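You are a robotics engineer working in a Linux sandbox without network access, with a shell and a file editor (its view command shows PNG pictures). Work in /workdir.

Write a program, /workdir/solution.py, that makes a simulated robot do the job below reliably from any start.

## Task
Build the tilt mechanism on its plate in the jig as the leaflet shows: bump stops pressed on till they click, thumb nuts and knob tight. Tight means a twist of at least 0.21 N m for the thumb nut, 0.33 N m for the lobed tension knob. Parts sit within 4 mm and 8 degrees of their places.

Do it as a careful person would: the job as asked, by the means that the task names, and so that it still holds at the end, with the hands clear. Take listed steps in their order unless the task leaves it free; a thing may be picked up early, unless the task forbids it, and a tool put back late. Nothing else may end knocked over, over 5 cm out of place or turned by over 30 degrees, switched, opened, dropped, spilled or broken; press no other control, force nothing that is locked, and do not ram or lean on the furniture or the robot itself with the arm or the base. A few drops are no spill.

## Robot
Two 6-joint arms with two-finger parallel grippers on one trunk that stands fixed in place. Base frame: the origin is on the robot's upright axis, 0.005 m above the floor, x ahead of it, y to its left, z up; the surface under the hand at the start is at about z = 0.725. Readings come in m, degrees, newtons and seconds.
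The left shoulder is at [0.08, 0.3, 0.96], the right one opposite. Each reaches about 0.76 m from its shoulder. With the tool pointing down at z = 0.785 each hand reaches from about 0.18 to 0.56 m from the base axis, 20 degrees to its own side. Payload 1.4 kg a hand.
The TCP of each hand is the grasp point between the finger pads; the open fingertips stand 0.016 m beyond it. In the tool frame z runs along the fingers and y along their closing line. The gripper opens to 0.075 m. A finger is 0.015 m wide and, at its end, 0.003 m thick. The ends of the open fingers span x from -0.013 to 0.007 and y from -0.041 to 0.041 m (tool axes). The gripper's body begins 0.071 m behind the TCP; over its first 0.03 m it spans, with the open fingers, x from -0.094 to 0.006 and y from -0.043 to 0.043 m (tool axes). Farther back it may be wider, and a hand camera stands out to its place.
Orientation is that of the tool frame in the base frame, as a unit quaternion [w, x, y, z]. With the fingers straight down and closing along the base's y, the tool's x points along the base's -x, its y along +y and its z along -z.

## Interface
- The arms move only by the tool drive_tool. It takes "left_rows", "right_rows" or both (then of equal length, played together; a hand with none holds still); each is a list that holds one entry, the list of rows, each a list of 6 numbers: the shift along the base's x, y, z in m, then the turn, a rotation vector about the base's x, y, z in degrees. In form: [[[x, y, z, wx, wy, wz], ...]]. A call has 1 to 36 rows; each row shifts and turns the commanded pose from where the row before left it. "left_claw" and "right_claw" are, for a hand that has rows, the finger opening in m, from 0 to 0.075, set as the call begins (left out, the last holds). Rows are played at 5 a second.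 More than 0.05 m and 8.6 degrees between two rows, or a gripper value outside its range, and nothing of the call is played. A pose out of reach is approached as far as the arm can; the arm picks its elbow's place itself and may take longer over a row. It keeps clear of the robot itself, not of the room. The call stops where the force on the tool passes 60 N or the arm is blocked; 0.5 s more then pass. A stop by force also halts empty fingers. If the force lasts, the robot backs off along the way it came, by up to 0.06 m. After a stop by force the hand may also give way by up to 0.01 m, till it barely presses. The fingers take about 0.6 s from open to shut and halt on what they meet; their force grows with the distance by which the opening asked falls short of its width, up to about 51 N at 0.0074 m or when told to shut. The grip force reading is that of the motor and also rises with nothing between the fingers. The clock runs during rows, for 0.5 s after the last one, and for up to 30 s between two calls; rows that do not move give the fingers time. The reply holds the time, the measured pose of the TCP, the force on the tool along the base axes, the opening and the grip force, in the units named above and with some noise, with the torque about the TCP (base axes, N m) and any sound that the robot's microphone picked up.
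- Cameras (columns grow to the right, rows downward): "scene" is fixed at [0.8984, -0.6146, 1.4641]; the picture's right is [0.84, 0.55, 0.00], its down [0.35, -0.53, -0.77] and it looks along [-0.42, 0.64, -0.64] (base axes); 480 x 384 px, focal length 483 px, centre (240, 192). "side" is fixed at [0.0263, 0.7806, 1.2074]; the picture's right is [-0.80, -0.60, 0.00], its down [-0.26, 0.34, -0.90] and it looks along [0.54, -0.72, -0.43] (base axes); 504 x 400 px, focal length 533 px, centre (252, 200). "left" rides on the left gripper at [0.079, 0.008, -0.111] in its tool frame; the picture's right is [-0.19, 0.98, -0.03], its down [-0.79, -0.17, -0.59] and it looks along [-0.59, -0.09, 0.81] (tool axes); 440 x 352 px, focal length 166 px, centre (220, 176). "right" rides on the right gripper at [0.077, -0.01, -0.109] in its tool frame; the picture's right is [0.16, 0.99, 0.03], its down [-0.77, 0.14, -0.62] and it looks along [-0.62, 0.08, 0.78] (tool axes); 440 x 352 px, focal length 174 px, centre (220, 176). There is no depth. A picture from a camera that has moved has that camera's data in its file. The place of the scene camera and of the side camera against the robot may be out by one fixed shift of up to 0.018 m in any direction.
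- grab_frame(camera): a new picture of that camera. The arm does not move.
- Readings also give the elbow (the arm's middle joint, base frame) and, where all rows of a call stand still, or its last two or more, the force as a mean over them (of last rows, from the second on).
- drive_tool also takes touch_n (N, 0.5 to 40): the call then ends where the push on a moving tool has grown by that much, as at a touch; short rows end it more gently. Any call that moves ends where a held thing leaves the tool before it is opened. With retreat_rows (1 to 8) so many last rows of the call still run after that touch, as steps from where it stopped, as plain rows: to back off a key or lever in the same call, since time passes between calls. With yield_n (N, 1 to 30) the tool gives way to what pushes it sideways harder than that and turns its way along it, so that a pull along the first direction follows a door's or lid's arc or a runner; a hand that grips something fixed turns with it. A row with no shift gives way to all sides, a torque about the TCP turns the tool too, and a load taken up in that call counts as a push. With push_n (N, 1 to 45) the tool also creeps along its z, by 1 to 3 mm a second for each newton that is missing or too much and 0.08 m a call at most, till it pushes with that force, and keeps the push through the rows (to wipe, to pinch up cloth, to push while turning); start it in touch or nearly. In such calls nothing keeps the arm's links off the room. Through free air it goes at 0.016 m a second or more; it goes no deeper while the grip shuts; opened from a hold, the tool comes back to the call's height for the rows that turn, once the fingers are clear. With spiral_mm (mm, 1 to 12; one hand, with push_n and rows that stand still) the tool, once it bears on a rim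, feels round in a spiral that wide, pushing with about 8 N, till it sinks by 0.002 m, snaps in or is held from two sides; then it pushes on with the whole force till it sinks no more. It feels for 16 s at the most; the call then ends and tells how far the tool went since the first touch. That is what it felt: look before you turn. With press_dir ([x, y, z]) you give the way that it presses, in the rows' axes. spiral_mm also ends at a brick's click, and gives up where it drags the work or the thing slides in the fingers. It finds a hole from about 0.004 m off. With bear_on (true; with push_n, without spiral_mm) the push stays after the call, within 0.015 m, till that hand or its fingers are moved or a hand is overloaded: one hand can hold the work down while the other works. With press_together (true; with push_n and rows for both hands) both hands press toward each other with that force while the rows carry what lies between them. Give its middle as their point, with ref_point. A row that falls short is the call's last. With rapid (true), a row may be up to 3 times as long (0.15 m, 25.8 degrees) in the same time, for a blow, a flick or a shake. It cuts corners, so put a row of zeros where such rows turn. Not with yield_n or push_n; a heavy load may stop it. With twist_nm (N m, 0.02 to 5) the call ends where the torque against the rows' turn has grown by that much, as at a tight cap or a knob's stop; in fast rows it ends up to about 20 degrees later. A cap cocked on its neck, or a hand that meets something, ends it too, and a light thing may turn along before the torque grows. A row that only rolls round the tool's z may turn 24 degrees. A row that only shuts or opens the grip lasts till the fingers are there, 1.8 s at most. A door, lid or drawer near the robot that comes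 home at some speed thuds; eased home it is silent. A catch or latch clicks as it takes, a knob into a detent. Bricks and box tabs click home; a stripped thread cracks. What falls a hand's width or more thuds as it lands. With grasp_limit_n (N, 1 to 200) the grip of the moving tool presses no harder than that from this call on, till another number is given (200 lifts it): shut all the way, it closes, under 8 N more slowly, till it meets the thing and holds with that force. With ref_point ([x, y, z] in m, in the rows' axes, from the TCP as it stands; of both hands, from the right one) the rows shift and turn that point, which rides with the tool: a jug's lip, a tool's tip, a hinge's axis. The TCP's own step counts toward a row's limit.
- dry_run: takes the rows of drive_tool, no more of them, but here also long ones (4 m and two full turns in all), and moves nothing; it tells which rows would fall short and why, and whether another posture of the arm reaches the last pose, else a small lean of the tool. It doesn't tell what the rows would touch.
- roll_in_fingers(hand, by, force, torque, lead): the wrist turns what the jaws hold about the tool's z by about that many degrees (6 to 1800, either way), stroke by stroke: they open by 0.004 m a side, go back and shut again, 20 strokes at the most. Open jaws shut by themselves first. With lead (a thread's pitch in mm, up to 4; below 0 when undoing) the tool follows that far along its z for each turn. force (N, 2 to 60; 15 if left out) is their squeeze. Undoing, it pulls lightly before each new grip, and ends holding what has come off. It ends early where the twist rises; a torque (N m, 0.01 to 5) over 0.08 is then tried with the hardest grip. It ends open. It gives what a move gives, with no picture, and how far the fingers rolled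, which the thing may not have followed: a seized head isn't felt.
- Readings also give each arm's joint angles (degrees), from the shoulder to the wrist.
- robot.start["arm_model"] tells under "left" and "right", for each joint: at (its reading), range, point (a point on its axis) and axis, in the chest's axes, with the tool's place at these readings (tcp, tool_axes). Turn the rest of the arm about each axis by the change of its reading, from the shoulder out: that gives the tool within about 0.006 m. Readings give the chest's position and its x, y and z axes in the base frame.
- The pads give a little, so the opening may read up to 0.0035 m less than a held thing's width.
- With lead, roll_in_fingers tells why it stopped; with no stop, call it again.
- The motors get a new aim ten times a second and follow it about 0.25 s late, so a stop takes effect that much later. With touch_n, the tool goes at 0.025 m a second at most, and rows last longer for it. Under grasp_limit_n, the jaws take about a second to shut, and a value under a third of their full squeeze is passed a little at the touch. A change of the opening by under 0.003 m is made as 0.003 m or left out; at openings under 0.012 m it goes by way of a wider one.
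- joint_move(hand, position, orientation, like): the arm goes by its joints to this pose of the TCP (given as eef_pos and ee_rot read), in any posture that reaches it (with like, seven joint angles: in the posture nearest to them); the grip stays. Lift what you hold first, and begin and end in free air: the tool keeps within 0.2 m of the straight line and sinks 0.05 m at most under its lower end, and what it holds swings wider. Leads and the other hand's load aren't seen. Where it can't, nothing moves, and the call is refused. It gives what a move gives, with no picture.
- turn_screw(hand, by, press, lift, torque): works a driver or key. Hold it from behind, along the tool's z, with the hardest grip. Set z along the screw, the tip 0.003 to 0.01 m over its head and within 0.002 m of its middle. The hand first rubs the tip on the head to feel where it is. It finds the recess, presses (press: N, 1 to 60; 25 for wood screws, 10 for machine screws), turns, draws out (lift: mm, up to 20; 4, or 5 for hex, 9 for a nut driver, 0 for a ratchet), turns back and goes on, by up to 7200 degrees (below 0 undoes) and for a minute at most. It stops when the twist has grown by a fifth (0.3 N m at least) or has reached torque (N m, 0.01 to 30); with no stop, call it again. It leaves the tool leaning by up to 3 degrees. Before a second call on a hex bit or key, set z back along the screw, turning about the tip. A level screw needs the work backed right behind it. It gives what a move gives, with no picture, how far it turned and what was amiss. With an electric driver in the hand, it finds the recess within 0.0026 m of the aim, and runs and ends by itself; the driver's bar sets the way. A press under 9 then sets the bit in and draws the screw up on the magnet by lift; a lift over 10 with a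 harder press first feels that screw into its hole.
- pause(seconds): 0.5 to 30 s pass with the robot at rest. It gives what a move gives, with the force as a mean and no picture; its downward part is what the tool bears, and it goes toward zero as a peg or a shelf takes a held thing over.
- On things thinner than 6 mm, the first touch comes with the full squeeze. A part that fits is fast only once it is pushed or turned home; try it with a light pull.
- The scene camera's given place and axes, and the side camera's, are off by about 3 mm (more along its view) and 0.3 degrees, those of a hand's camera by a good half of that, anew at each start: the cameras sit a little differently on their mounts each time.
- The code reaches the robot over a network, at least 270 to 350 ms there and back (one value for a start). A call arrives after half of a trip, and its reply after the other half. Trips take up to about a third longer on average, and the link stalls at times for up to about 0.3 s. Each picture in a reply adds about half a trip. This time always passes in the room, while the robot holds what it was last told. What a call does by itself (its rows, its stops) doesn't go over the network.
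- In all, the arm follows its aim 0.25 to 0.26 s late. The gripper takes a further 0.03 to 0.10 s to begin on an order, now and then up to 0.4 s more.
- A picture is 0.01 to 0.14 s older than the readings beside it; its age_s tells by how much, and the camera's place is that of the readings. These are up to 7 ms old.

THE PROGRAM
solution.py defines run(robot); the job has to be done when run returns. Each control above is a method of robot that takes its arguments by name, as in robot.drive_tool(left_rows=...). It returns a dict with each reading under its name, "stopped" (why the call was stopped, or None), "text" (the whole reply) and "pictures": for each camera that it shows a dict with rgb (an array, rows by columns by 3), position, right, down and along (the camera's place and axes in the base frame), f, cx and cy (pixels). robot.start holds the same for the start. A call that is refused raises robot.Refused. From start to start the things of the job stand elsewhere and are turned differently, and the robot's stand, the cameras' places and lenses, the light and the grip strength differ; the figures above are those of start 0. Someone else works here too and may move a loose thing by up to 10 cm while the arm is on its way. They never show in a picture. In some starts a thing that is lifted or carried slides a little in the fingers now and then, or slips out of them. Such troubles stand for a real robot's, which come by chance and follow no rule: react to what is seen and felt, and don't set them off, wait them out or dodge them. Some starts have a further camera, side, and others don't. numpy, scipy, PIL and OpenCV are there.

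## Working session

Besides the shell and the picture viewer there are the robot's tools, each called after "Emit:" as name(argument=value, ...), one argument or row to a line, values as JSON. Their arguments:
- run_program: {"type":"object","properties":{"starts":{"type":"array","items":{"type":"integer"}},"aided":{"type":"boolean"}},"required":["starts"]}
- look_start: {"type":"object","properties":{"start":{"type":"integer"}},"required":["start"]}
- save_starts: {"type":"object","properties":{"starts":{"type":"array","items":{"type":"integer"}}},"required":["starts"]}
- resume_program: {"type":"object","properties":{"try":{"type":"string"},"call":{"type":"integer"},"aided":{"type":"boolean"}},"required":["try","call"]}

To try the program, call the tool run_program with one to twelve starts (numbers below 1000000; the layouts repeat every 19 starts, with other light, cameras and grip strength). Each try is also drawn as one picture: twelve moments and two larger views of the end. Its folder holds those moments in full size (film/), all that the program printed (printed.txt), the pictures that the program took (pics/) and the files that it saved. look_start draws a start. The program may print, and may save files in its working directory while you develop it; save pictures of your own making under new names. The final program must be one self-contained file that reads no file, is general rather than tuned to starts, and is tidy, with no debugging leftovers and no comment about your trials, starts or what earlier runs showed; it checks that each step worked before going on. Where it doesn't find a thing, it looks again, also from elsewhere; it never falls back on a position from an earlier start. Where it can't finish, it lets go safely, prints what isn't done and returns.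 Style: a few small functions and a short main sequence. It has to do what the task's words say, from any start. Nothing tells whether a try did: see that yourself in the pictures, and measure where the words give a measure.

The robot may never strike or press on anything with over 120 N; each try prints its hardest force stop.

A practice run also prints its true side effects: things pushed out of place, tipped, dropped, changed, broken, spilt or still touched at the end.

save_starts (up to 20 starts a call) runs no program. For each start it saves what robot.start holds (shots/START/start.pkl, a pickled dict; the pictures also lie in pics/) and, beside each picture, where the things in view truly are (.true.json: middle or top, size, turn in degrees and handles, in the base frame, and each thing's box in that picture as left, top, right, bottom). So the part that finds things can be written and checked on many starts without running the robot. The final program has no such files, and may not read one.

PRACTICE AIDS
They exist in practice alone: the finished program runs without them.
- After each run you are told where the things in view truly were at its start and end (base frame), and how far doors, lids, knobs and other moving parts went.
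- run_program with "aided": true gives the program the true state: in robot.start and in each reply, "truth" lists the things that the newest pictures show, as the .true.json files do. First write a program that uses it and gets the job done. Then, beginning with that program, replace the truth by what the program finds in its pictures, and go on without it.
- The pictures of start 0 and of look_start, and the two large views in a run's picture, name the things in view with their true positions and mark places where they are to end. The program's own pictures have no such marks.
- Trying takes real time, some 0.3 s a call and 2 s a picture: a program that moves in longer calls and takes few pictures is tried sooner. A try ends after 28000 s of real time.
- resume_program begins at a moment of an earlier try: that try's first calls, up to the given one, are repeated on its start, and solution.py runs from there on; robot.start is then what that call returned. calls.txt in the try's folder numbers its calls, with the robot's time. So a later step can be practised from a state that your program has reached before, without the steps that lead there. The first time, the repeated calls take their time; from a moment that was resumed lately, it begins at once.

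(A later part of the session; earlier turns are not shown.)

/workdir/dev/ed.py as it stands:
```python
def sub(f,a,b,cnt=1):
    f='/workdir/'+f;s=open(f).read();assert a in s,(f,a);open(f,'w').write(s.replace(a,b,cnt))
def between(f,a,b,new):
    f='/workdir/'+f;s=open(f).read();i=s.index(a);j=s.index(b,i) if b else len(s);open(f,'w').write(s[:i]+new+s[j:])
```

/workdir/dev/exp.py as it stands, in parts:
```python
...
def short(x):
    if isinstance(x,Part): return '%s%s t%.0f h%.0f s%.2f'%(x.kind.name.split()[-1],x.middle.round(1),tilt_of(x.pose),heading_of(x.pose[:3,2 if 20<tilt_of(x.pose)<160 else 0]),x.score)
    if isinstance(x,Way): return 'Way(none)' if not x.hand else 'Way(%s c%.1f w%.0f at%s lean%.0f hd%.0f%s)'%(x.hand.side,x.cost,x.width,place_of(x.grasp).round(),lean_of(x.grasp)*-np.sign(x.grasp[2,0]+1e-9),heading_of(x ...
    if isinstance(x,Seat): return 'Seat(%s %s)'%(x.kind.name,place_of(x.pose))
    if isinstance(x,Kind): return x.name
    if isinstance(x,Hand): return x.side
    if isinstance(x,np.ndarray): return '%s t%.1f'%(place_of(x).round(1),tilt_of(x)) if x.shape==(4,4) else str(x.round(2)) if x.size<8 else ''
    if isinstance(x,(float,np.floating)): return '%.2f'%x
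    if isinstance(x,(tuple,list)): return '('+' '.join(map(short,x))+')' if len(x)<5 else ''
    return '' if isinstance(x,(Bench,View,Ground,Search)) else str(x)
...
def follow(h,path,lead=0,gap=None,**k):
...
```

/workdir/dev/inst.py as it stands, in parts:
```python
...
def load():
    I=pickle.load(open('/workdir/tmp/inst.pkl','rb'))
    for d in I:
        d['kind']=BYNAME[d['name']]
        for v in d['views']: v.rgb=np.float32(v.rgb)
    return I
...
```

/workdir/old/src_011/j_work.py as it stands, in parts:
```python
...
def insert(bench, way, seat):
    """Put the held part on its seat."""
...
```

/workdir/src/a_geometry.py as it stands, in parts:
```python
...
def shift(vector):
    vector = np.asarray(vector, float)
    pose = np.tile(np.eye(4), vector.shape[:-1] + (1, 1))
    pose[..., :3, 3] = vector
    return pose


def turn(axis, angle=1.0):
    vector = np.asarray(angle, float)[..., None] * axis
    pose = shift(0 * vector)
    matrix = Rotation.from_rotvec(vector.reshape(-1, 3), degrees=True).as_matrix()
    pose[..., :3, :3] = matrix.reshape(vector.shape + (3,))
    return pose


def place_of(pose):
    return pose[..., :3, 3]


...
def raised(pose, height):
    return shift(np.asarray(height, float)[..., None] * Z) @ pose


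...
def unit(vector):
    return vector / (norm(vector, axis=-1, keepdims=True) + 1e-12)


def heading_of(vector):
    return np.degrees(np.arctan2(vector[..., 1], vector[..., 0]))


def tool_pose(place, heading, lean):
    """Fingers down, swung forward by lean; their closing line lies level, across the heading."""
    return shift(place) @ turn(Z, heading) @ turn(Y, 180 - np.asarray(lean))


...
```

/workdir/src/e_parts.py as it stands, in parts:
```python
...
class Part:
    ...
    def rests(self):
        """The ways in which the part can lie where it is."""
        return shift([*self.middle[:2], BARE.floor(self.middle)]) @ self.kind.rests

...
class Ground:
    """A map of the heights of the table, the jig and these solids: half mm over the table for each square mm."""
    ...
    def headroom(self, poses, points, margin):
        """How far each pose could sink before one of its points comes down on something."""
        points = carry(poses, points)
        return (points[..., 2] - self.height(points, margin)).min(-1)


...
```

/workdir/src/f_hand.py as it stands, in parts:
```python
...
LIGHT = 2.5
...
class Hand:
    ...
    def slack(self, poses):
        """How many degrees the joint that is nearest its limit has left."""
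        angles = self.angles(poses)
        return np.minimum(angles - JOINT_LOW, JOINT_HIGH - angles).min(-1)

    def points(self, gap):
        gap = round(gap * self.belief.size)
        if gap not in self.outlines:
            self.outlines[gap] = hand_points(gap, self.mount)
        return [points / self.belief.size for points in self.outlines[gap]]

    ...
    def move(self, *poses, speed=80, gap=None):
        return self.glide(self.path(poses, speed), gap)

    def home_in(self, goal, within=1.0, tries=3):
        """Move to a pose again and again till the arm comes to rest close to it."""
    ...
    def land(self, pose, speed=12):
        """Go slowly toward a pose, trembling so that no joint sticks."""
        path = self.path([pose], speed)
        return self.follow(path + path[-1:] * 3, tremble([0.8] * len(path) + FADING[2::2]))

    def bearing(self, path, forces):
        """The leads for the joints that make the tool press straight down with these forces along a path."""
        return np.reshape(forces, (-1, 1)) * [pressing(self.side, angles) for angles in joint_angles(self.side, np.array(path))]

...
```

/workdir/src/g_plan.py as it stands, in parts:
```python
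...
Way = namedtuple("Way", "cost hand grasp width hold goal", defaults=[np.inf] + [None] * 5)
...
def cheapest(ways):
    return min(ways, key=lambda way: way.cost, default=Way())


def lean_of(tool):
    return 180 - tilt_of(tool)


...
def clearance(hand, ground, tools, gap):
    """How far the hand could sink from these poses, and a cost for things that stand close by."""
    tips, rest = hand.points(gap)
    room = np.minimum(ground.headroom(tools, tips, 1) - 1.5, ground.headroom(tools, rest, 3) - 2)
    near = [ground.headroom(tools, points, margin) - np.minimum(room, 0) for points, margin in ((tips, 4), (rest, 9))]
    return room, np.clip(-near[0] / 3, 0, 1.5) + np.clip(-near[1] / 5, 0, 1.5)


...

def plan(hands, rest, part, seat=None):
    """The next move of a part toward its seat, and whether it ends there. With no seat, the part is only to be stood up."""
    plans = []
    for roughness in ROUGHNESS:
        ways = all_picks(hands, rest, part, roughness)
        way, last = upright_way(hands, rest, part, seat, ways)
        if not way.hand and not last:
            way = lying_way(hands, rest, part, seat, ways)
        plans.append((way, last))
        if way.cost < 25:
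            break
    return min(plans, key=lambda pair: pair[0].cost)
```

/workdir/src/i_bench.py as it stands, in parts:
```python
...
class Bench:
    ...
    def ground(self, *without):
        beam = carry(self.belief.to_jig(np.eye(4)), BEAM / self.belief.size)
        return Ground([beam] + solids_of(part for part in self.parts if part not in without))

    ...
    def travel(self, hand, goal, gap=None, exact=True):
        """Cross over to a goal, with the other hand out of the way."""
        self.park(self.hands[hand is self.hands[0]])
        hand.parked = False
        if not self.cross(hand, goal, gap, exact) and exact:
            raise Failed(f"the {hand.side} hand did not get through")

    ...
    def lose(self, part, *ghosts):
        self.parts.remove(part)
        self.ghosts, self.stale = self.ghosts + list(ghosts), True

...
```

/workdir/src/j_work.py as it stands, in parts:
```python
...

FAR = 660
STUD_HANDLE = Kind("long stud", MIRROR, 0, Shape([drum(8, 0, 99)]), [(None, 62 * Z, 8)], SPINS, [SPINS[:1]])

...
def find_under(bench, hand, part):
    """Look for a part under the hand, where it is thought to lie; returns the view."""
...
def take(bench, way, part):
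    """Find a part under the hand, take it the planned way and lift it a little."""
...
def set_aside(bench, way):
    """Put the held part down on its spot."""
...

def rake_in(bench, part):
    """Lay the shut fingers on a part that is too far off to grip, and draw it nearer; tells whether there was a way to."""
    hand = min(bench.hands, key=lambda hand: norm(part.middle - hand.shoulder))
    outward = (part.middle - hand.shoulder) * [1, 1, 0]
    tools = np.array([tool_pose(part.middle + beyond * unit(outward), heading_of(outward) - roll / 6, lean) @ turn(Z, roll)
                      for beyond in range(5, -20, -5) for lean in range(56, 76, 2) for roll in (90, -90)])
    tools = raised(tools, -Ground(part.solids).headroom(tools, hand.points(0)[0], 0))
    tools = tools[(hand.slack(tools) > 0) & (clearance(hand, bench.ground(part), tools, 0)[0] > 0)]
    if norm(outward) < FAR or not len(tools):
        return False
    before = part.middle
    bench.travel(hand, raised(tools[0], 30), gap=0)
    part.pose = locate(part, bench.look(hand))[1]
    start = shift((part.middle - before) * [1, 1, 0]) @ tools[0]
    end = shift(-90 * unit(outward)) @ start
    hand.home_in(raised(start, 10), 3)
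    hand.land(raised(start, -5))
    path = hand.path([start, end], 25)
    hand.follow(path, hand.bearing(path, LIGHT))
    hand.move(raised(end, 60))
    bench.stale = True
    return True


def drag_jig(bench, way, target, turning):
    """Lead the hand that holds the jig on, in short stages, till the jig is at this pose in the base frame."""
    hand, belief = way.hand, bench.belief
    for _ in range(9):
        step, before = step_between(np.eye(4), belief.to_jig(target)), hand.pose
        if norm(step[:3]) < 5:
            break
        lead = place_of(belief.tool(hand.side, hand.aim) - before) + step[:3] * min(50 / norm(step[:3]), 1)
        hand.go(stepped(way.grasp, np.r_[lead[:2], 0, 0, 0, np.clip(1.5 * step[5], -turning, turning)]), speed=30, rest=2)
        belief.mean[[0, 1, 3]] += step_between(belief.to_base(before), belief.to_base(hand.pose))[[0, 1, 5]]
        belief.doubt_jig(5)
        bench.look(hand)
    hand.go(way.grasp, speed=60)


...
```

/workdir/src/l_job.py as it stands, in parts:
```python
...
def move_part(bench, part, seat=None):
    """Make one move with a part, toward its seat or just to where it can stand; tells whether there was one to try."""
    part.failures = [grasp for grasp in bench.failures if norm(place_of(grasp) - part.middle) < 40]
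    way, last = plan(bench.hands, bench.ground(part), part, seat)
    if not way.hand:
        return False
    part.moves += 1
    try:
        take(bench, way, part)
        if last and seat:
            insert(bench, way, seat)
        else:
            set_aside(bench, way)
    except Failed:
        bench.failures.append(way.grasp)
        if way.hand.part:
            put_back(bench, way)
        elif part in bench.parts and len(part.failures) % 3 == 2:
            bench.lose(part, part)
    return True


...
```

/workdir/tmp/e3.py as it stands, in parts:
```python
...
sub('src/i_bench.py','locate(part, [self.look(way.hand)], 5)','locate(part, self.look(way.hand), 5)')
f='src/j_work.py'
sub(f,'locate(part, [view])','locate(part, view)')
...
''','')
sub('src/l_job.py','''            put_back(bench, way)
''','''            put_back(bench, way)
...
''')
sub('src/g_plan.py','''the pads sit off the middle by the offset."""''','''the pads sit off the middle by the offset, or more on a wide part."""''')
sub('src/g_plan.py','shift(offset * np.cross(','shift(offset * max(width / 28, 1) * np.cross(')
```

Emit:
run_program(
  starts=[32,51,70,89,62],
)

```text
start 32: the program ran to its end; ended at 371 s after 198 calls; force stops 0; side effects: none; picture: runs/018_start32/film.png
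truly, at the start (base frame, m): saddle bush middle [0.484, 0.063, 0.749], turned -3.0 degrees; saddle bush middle [0.435, 0.019, 0.749], turned 89.0 degrees; pivot pin middle [0.493, 0.195, 0.756], turned -89.0 degrees; height lever rod middle [0.557, 0.252, 0.756], turned -89.0 degrees; spacer sleeve middle [0.499, 0.092, 0.753], turned -164.0 degrees; spacer sleeve middle [0.425, -0.026, 0.753], turned 52.0 degrees; spacer sleeve middle [0.704, -0.069, 0.753], turned 116.0 degrees; spacer sleeve middle [0.727, -0.131, 0.733], turned -77.0 degrees; mechanism cover middle [0.553, -0.32, 0.764], turned 98.0 degrees; tension spring middle [0.624, 0.12, 0.757], turned -122.0 degrees; thrust disc middle [0.629, -0.313, 0.748], turned -112.0 degrees; bump stop middle [0.424, 0.092, 0.746], turned -162.0 degrees; bump stop middle [0.556, 0.077, 0.746], turned -146.0 degrees; thumb nut middle [0.632, -0.404, 0.744], turned -94.0 degrees; thumb nut middle [0.449, -0.293, 0.744], turned -124.0 degrees; thumb nut middle [0.475, -0.55, 0.733], turned -156.0 degrees
truly, at the end (base frame, m): saddle bush middle [0.374, 0.166, 0.749], turned -16.0 degrees; saddle bush middle [0.316, 0.134, 0.749], turned 76.0 degrees; pivot pin middle [0.412, 0.293, 0.756], turned -102.0 degrees; small spring middle [0.553, 0.239, 0.745], turned 19.0 degrees; height lever rod middle [0.487, 0.334, 0.756], turned -102.0 degrees; spacer sleeve middle [0.395, 0.191, 0.753], turned -177.0 degrees; spacer sleeve middle [0.297, 0.093, 0.753], turned 39.0 degrees; spacer sleeve middle [0.558, -0.012, 0.753], turned 103.0 degrees; spacer sleeve middle [0.727, -0.131, 0.733], turned -77.0 degrees; mechanism cover middle [0.356, -0.222, 0.764], turned 85.0 degrees; tension spring middle [0.523, 0.19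, 0.757], turned -135.0 degrees; thrust disc middle [0.431, -0.233, 0.748], turned -125.0 degrees; bump stop middle [0.318, 0.209, 0.746], turned -179.0 degrees; bump stop middle [0.443, 0.162, 0.746], turned -160.0 degrees; thumb nut middle [0.414, -0.322, 0.744], turned -107.0 degrees; thumb nut middle [0.261, -0.173, 0.744], turned -137.0 degrees

start 51: the program ran to its end; ended at 383 s after 191 calls; force stops 0; side effects: none; picture: runs/018_start51/film.png
truly, at the start (base frame, m): saddle bush middle [0.484, 0.063, 0.749], turned -3.0 degrees; saddle bush middle [0.435, 0.019, 0.749], turned 89.0 degrees; pivot pin middle [0.493, 0.195, 0.756], turned -89.0 degrees; height lever rod middle [0.557, 0.252, 0.756], turned -89.0 degrees; spacer sleeve middle [0.499, 0.092, 0.753], turned -164.0 degrees; spacer sleeve middle [0.425, -0.026, 0.753], turned 52.0 degrees; spacer sleeve middle [0.704, -0.069, 0.753], turned 116.0 degrees; spacer sleeve middle [0.729, -0.132, 0.733], turned -80.0 degrees; mechanism cover middle [0.553, -0.32, 0.764], turned 98.0 degrees; tension spring middle [0.624, 0.12, 0.757], turned -122.0 degrees; thrust disc middle [0.629, -0.313, 0.748], turned -112.0 degrees; bump stop middle [0.424, 0.092, 0.746], turned 151.0 degrees; bump stop middle [0.556, 0.077, 0.746], turned 161.0 degrees; thumb nut middle [0.632, -0.404, 0.744], turned -94.0 degrees; thumb nut middle [0.449, -0.293, 0.744], turned -124.0 degrees; thumb nut middle [0.475, -0.55, 0.733], turned -156.0 degrees
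truly, at the end (base frame, m): saddle bush middle [0.38, 0.165, 0.749], turned -18.0 degrees; saddle bush middle [0.321, 0.135, 0.749], turned 74.0 degrees; pivot pin middle [0.422, 0.291, 0.756], turned -104.0 degrees; small spring middle [0.561, 0.233, 0.745], turned 17.0 degrees; height lever rod middle [0.499, 0.329, 0.756], turned -104.0 degrees; spacer sleeve middle [0.402, 0.189, 0.753], turned -178.0 degrees; spacer sleeve middle [0.301, 0.094, 0.753], turned 37.0 degrees; spacer sleeve middle [0.559, -0.019, 0.753], turned 101.0 degrees; spacer sleeve middle [0.729, -0.132, 0.733], turned -80.0 degrees; mechanism cover middle [0.349, -0.222, 0.764], turned 83.0 degrees; tension spring middle [0.53, 0.185, 0.757], turned -137.0 degrees; thrust disc middle [0.424, -0.236, 0.748], turned -127.0 degrees; bump stop middle [0.333, 0.21, 0.746], turned 7.0 degrees; bump stop middle [0.456, 0.162, 0.746], turned 25.0 degrees; thumb nut middle [0.404, -0.324, 0.744], turned -108.0 degrees; thumb nut middle [0.256, -0.17, 0.744], turned -139.0 degrees

start 70: the program ran to its end; ended at 380 s after 195 calls; force stops 0; side effects: none; picture: runs/018_start70/film.png
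truly, at the start (base frame, m): saddle bush middle [0.484, 0.063, 0.749], turned -3.0 degrees; saddle bush middle [0.435, 0.019, 0.749], turned 89.0 degrees; pivot pin middle [0.493, 0.195, 0.756], turned -89.0 degrees; height lever rod middle [0.557, 0.252, 0.756], turned -89.0 degrees; spacer sleeve middle [0.499, 0.092, 0.753], turned -164.0 degrees; spacer sleeve middle [0.425, -0.026, 0.753], turned 52.0 degrees; spacer sleeve middle [0.704, -0.069, 0.753], turned 116.0 degrees; spacer sleeve middle [0.728, -0.128, 0.733], turned -71.0 degrees; mechanism cover middle [0.553, -0.32, 0.764], turned 98.0 degrees; tension spring middle [0.624, 0.12, 0.757], turned -122.0 degrees; thrust disc middle [0.629, -0.313, 0.748], turned -112.0 degrees; bump stop middle [0.424, 0.092, 0.746], turned 174.0 degrees; bump stop middle [0.556, 0.077, 0.746], turned -175.0 degrees; thumb nut middle [0.632, -0.404, 0.744], turned -94.0 degrees; thumb nut middle [0.449, -0.293, 0.744], turned -124.0 degrees; thumb nut middle [0.475, -0.55, 0.733], turned -156.0 degrees
truly, at the end (base frame, m): saddle bush middle [0.364, 0.166, 0.749], turned -12.0 degrees; saddle bush middle [0.308, 0.13, 0.749], turned 80.0 degrees; pivot pin middle [0.393, 0.295, 0.756], turned -98.0 degrees; small spring middle [0.537, 0.251, 0.745], turned 23.0 degrees; height lever rod middle [0.466, 0.341, 0.756], turned -98.0 degrees; spacer sleeve middle [0.383, 0.192, 0.753], turned -173.0 degrees; spacer sleeve middle [0.292, 0.087, 0.753], turned 43.0 degrees; spacer sleeve middle [0.56, 0.0, 0.753], turned 107.0 degrees; spacer sleeve middle [0.728, -0.128, 0.733], turned -71.0 degrees; mechanism cover middle [0.371, -0.223, 0.764], turned 89.0 degrees; tension spring middle [0.511, 0.2, 0.757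], turned -131.0 degrees; thrust disc middle [0.447, -0.229, 0.748], turned -121.0 degrees; bump stop middle [0.305, 0.204, 0.746], turned -175.0 degrees; bump stop middle [0.433, 0.167, 0.746], turned -156.0 degrees; thumb nut middle [0.437, -0.319, 0.744], turned -103.0 degrees; thumb nut middle [0.273, -0.18, 0.744], turned -133.0 degrees

start 89: the program ran to its end; ended at 362 s after 187 calls; force stops 0; side effects: none; picture: runs/018_start89/film.png
truly, at the start (base frame, m): saddle bush middle [0.484, 0.063, 0.749], turned -3.0 degrees; saddle bush middle [0.435, 0.019, 0.749], turned 89.0 degrees; pivot pin middle [0.493, 0.195, 0.756], turned -89.0 degrees; small spring middle [0.642, 0.174, 0.745], turned 32.0 degrees; height lever rod middle [0.557, 0.252, 0.756], turned -89.0 degrees; spacer sleeve middle [0.499, 0.092, 0.753], turned -164.0 degrees; spacer sleeve middle [0.425, -0.026, 0.753], turned 52.0 degrees; spacer sleeve middle [0.704, -0.069, 0.753], turned 116.0 degrees; spacer sleeve middle [0.727, -0.13, 0.733], turned -84.0 degrees; mechanism cover middle [0.553, -0.32, 0.764], turned 98.0 degrees; tension spring middle [0.624, 0.12, 0.757], turned -122.0 degrees; thrust disc middle [0.629, -0.313, 0.748], turned -112.0 degrees; bump stop middle [0.421, 0.092, 0.746], turned -166.0 degrees; bump stop middle [0.553, 0.075, 0.746], turned -147.0 degrees; thumb nut middle [0.632, -0.404, 0.744], turned -94.0 degrees; thumb nut middle [0.449, -0.293, 0.744], turned -124.0 degrees
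truly, at the end (base frame, m): saddle bush middle [0.367, 0.16, 0.749], turned -12.0 degrees; saddle bush middle [0.312, 0.124, 0.749], turned 81.0 degrees; pivot pin middle [0.395, 0.29, 0.756], turned -97.0 degrees; small spring middle [0.539, 0.247, 0.745], turned 23.0 degrees; height lever rod middle [0.467, 0.337, 0.756], turned -97.0 degrees; spacer sleeve middle [0.386, 0.187, 0.753], turned -172.0 degrees; spacer sleeve middle [0.295, 0.081, 0.753], turned 43.0 degrees; spacer sleeve middle [0.564, -0.003, 0.753], turned 107.0 degrees; spacer sleeve middle [0.727, -0.13, 0.733], turned -84.0 degrees; mechanism cover middle [0.378, -0.228, 0.764], turned 89.0 degrees; tension spring middle [0.514, 0.196, 0.757], turned -131.0 degrees; thrust disc middle [0.454, -0.233, 0.748], turned -121.0 degrees; bump stop middle [0.308, 0.198, 0.746], turned -174.0 degrees; bump stop middle [0.436, 0.162, 0.746], turned -155.0 degrees; thumb nut middle [0.444, -0.323, 0.744], turned -102.0 degrees; thumb nut middle [0.279, -0.186, 0.744], turned -133.0 degrees

start 62: the program ran to its end; ended at 366 s after 185 calls; force stops 0; side effects: none; picture: runs/018_start62/film.png
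truly, at the start (base frame, m): saddle bush middle [0.606, 0.326, 0.753], turned 104.0 degrees; saddle bush middle [0.457, 0.221, 0.753], turned 92.0 degrees; pivot pin middle [0.448, 0.343, 0.76], turned -88.0 degrees; small spring middle [0.403, 0.26, 0.749], turned -111.0 degrees; height lever rod middle [0.513, 0.403, 0.76], turned -88.0 degrees; spacer sleeve middle [0.635, 0.316, 0.756], turned 75.0 degrees; spacer sleeve middle [0.366, 0.153, 0.745], turned 7.0 degrees; spacer sleeve middle [0.656, -0.004, 0.756], turned 110.0 degrees; spacer sleeve middle [0.566, -0.125, 0.756], turned -102.0 degrees; mechanism cover middle [0.497, -0.231, 0.768], turned 124.0 degrees; tension spring middle [0.651, -0.089, 0.761], turned -152.0 degrees; thrust disc middle [0.6, -0.18, 0.752], turned -88.0 degrees; bump stop middle [0.399, 0.214, 0.75], turned 174.0 degrees; bump stop middle [0.392, 0.178, 0.75], turned -128.0 degrees; thumb nut middle [0.387, 0.094, 0.748], turned 57.0 degrees; thumb nut middle [0.375, -0.165, 0.736], turned 85.0 degrees
truly, at the end (base frame, m): saddle bush middle [0.517, 0.282, 0.753], turned 104.0 degrees; saddle bush middle [0.368, 0.176, 0.753], turned 92.0 degrees; pivot pin middle [0.359, 0.298, 0.76], turned -87.0 degrees; small spring middle [0.314, 0.216, 0.749], turned -110.0 degrees; height lever rod middle [0.424, 0.359, 0.76], turned -87.0 degrees; spacer sleeve middle [0.546, 0.272, 0.756], turned 75.0 degrees; spacer sleeve middle [0.28, 0.143, 0.745], turned -20.0 degrees; spacer sleeve middle [0.569, -0.048, 0.756], turned 111.0 degrees; spacer sleeve middle [0.479, -0.169, 0.756], turned -101.0 degrees; mechanism cover middle [0.411, -0.276, 0.768], turned 125.0 degrees; tension spring middle [0.564, -0.132, 0.761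], turned -152.0 degrees; thrust disc middle [0.514, -0.223, 0.752], turned -87.0 degrees; bump stop middle [0.31, 0.165, 0.749], turned -93.0 degrees; bump stop middle [0.3, 0.136, 0.749], turned 144.0 degrees; thumb nut middle [0.299, 0.049, 0.748], turned 57.0 degrees; thumb nut middle [0.292, -0.176, 0.736], turned 70.0 degrees
```

```bash
cd /workdir && for s in 32 51 70 89 62; do echo == $s; grep -E "found +knob|^r |< plan|rake_in|Error" runs/018_start$s/log.txt | sed -E 's/ +/ /g' | cut -c1-140; done; grep -A9 "> rake_in" runs/018_start32/log.txt | sed -E 's/ +/ /g' | cut -c1-170
```

```text
== 32
 55 83 found knob[ 274.7 -271.2 4.5] t178 h-142 s0.96
 137 240 found knob[ 496.2 -270.3 4.6] t179 h172 s0.96
r 751.17
 137 240 < plan (Way(none) True)
 137 240 > rake_in knob[ 496.2 -270.3 4.6] t179 h172 s0.96
 143 285 r rake_in 21r [ 411.3 -281. 22.6] err [-0.7 -0. -4.9 -0.2 0.3 0. ] F [4. 0. 1.] gap 0.0 
 144 288 < rake_in True
 198 371 found knob[ 406.8 -284.4 4.3] t178 h174 s0.98
r 664.31
== 51
 55 87 found knob[ 229.7 -257.3 10.8] t90 h5 s1.09
 130 244 found knob[ 456.9 -250.8 10.9] t90 h19 s1.08
r 707.13
 130 244 < plan (Way(right c6.5 w48 at[ 446. -255. 15.] lean58 hd19 ->[108. -64. 23.] t94) False)
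 130 244 > rake_in knob[ 456.9 -250.8 10.9] t90 h19 s1.08
 136 291 r rake_in 21r [ 354.8 -269.5 14.1] err [-16.7 -3.5 -30.7 -1.2 5.3 0.1] F [ 2. -1. -0.] gap 0.0 
 137 294 < rake_in True
 191 382 found knob[ 410.1 -227.9 10.5] t89 h-8 s0.73
r 667.63
== 70
 134 242 found knob[ 394.2 -290.9 9.1] t91 h-65 s0.73
r 674.0
 134 242 < plan (Way(right c8.5 w43 at[ 389. -300. 18.] lean53 hd77 ->[ 145. -366. 1.] t5) False)
 134 242 > rake_in knob[ 394.2 -290.9 9.1] t91 h-65 s0.73
 140 292 r rake_in 21r [ 306.6 -303.2 29.7] err [ -6.3 -0. -13.1 -0.3 2.1 0. ] F [ 3. 0. -1.] gap 0.0 
 141 295 < rake_in True
 195 379 found knob[ 323.6 -304.5 5.7] t1 h34 s0.89
r 604.9
== 89
 54 82 found knob[ 217.3 -247.1 10.9] t89 h5 s1.06
 126 228 found knob[ 407.6 -288.1 11.1] t89 h16 s1.04
r 691.91
 126 228 < plan (Way(right c5.2 w48 at[ 397. -291. 16.] lean52 hd16 ->[108. -64. 23.] t93) False)
 126 228 > rake_in knob[ 407.6 -288.1 11.1] t89 h16 s1.04
 132 276 r rake_in 21r [ 322. -293.2 41.7] err [-2. 2. -4.2 -0. 0.6 0.2] F [ 5. -0. -1.] gap 0.0 
 133 279 < rake_in True
 187 362 found knob[ 317.1 -296.2 10.6] t90 h13 s0.95
r 604.71
== 62
 54 84 found knob[ 227.5 -281. 11. ] t89 h11 s1.03
 125 230 found knob[ 316.5 -241.3 9.9] t90 h11 s1.01
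r 673.67
 125 230 < plan (Way(right c5.8 w48 at[ 306. -242. 15.] lean47 hd11 ->[105. -50. 25.] t96) False)
 125 230 > rake_in knob[ 316.5 -241.3 9.9] t90 h11 s1.01
 130 278 r rake_in 21r [ 231.5 -247.4 40.5] err [-0.7 0.7 -3.4 0.1 0.4 -0.1] F [3. 0. 0.] gap 0.0 
 131 282 < rake_in True
 185 366 found knob[ 226.7 -246.5 9.5] t91 h9 s0.90
r 584.15
 137 240 > rake_in knob[ 496.2 -270.3 4.6] t179 h172 s0.96
 138 267 l cross 8r [-219.6 404. 195.2] err [ 0.4 0.9 -1.3 -0.1 0. 0.2] F [ 2. 0. -0.] gap 77.4 
 139 274 r glide 26r [ 501.2 -267.8 58.5] err [0. 1.8 1. 0. 0.2 0. ] F [15. -1. -6.] gap 0.0 
 140 274 look 0 [ 0. 0. 0. -0. 0. -0.]
 140 274 < locate (0.90 [ 495.6 -268.3 19.5] t177.1)
 141 277 r glide 9r [ 499.8 -267.6 36.3] err [-1.3 0.5 -1.2 0. 0.2 0.2] F [-4. -0. 2.] gap 0.0 
 142 280 r land 11r [ 501.6 -267.7 24.5] err [ 0.5 0.5 2. 0.1 -0.8 0.1] F [13. -0. -6.] gap 0.0 
 143 285 r rake_in 21r [ 411.3 -281. 22.6] err [-0.7 -0. -4.9 -0.2 0.3 0. ] F [4. 0. 1.] gap 0.0 
 144 288 r glide 12r [ 411.5 -281.3 87.2] err [-0.4 -0.3 -0.3 0. -0.2 0.1] F [-0. 0. 0.] gap 0.0 
 144 288 < rake_in True
```

```bash
cd /workdir && python3 - <<'E'
import sys;sys.path.insert(0,'dev')
from ed import *
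between('src/j_work.py','def rake_in(','def drag_jig(','''def rake_in(bench, way, part):
    """Lay the shut fingers on a part that is too far off to grip, and draw it nearer."""
    hand, before = way.hand, part.middle
    bench.travel(hand, raised(way.grasp, 30), gap=0)
    find_under(bench, hand, part)
    start, end = shift((part.middle - before) * [1, 1, 0]) @ np.array([way.grasp, way.goal])
    hand.home_in(raised(start, 10), 3)
    hand.land(raised(start, -5))
    path = hand.path([start, end], 25)
    hand.follow(path, hand.bearing(path, LIGHT))
    hand.move(raised(end, 60))
    bench.lose(part)


''')
sub('src/j_work.py','FAR = 660\n','')
sub('src/g_plan.py','def plan(','''def raking_way(hands, rest, part):
    """From which pose to which the nearer hand, rolled on its side to reach farthest, can rake in a part that lies far off."""
    hand = min(hands, key=lambda hand: norm(part.middle - hand.shoulder))
    outward = (part.middle - hand.shoulder) * [1, 1, 0]
    tools = np.array([tool_pose(part.middle + beyond * unit(outward), heading_of(outward) - roll / 6, lean) @ turn(Z, roll)
                      for beyond, lean, roll in product(range(5, -20, -5), range(56, 76, 2), (90, -90))])
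    tools = raised(tools, -Ground(part.solids).headroom(tools, hand.points(0)[0], 0))
    for tool in tools[(hand.slack(tools) > 0) & (norm(outward) > 680)]:
        sweep = shift(np.outer(np.arange(0, -91, -15), unit(outward))) @ tool
        if clearance(hand, rest, sweep, 0)[0].min() > 0:
            return Way(0, hand, sweep[0], goal=sweep[-1])
    return Way()


def plan(''')
between('src/l_job.py','    way, last = plan(bench.hands','    except Failed:','''    rest = bench.ground(part)
    way, last = plan(bench.hands, rest, part, seat)
    rake = raking_way(bench.hands, rest, part) if seat and way.cost + 2 * len(part.failures) > 10 else Way()
    way = cheapest([way, rake])
    if not way.hand:
        return False
    part.moves += 1
    try:
        if way is rake:
            rake_in(bench, way, part)
        elif last and seat:
            take(bench, way, part)
            insert(bench, way, seat)
        else:
            take(bench, way, part)
            set_aside(bench, way)
''')
E
cp dev/main_017.py solution.py
cat > tmp/kn2.py <<'E'
import sys;sys.path[:0]=['tmp']
from pl2 import *
B,n,_=pickle.load(open('runs/018_start32/ck_pulled.pkl','rb'))
for p in B.parts:
    w=raking_way(B.hands,B.ground(p),p)
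    if w.hand: print(short(p),w.hand.side,place_of(w.grasp).round(),lean_of(w.grasp).round(),place_of(w.goal).round())
for kind in (STOP,SLEEVE,NUT,BUSH,SMALL_SPRING):
  for x in (440,480,500):
    p=Part(kind,shift([x,-200,-12])@kind.rests[-1 if kind is not NUT else 0]);w=raking_way(B.hands,B.ground(p),p);print(kind.name,x,norm((p.middle-B.hands[1].shoulder)[:2]).round(),w.hand and (place_of(w.grasp).round(),lean_of(w.grasp).round()))
E
python3 tmp/kn2.py; sed -i "s/x.hand.side,x.cost,x.width,/x.hand.side,x.cost,x.width or 0,/" dev/exp.py; timeout 400 python3 dev/dry.py 9 > tmp/d9.txt 2>&1; head -3 tmp/d9.txt; grep -c FAILED tmp/dry_start9/log.txt; tail -2 tmp/dry_start9/log.txt | cut -c1-150; grep -c rake tmp/dry_start9/log.txt
```

```text
knob[ 496.2 -270.3    4.6] t179 h172 s0.96 right [ 501. -270.   27.] 72.0 [ 412. -282.   27.]
sleeve[369.  -68.2  -5.1] t90 h27 s0.76 right [373. -66.  14.] 56.0 [ 293. -105.   14.]
bump stop 440 735.0 (array([ 445., -199.,   12.]), np.float64(56.0))
bump stop 480 774.0 (array([ 480., -200.,   13.]), np.float64(66.0))
bump stop 500 793.0 None
spacer sleeve 440 735.0 (array([ 445., -199.,   13.]), np.float64(56.0))
spacer sleeve 480 774.0 (array([ 480., -200.,   12.]), np.float64(66.0))
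spacer sleeve 500 793.0 None
thumb nut 440 735.0 (array([ 445., -199.,    9.]), np.float64(56.0))
thumb nut 480 774.0 (array([ 480., -200.,   10.]), np.float64(66.0))
thumb nut 500 793.0 None
saddle bush 440 735.0 (array([ 445., -199.,   19.]), np.float64(56.0))
saddle bush 480 774.0 (array([ 485., -199.,   19.]), np.float64(70.0))
saddle bush 500 793.0 (array([ 485., -203.,   21.]), np.float64(68.0))
small spring 440 735.0 (array([ 445., -199.,    8.]), np.float64(56.0))
small spring 480 774.0 (array([ 480., -200.,    8.]), np.float64(66.0))
small spring 500 793.0 None
0
 893  1943   look 0 [ 0.  0.  0. -0. -0. -0.]
 894  1948 l cross 17r [-222.   533.5  204.3] err [-0.  0.  0.  0.  0. -0.] F [-0.  1.  1.] gap 78.0   
0
```

```bash
cd /workdir
cp -r src old/src_019
```

```text
(no output)
```

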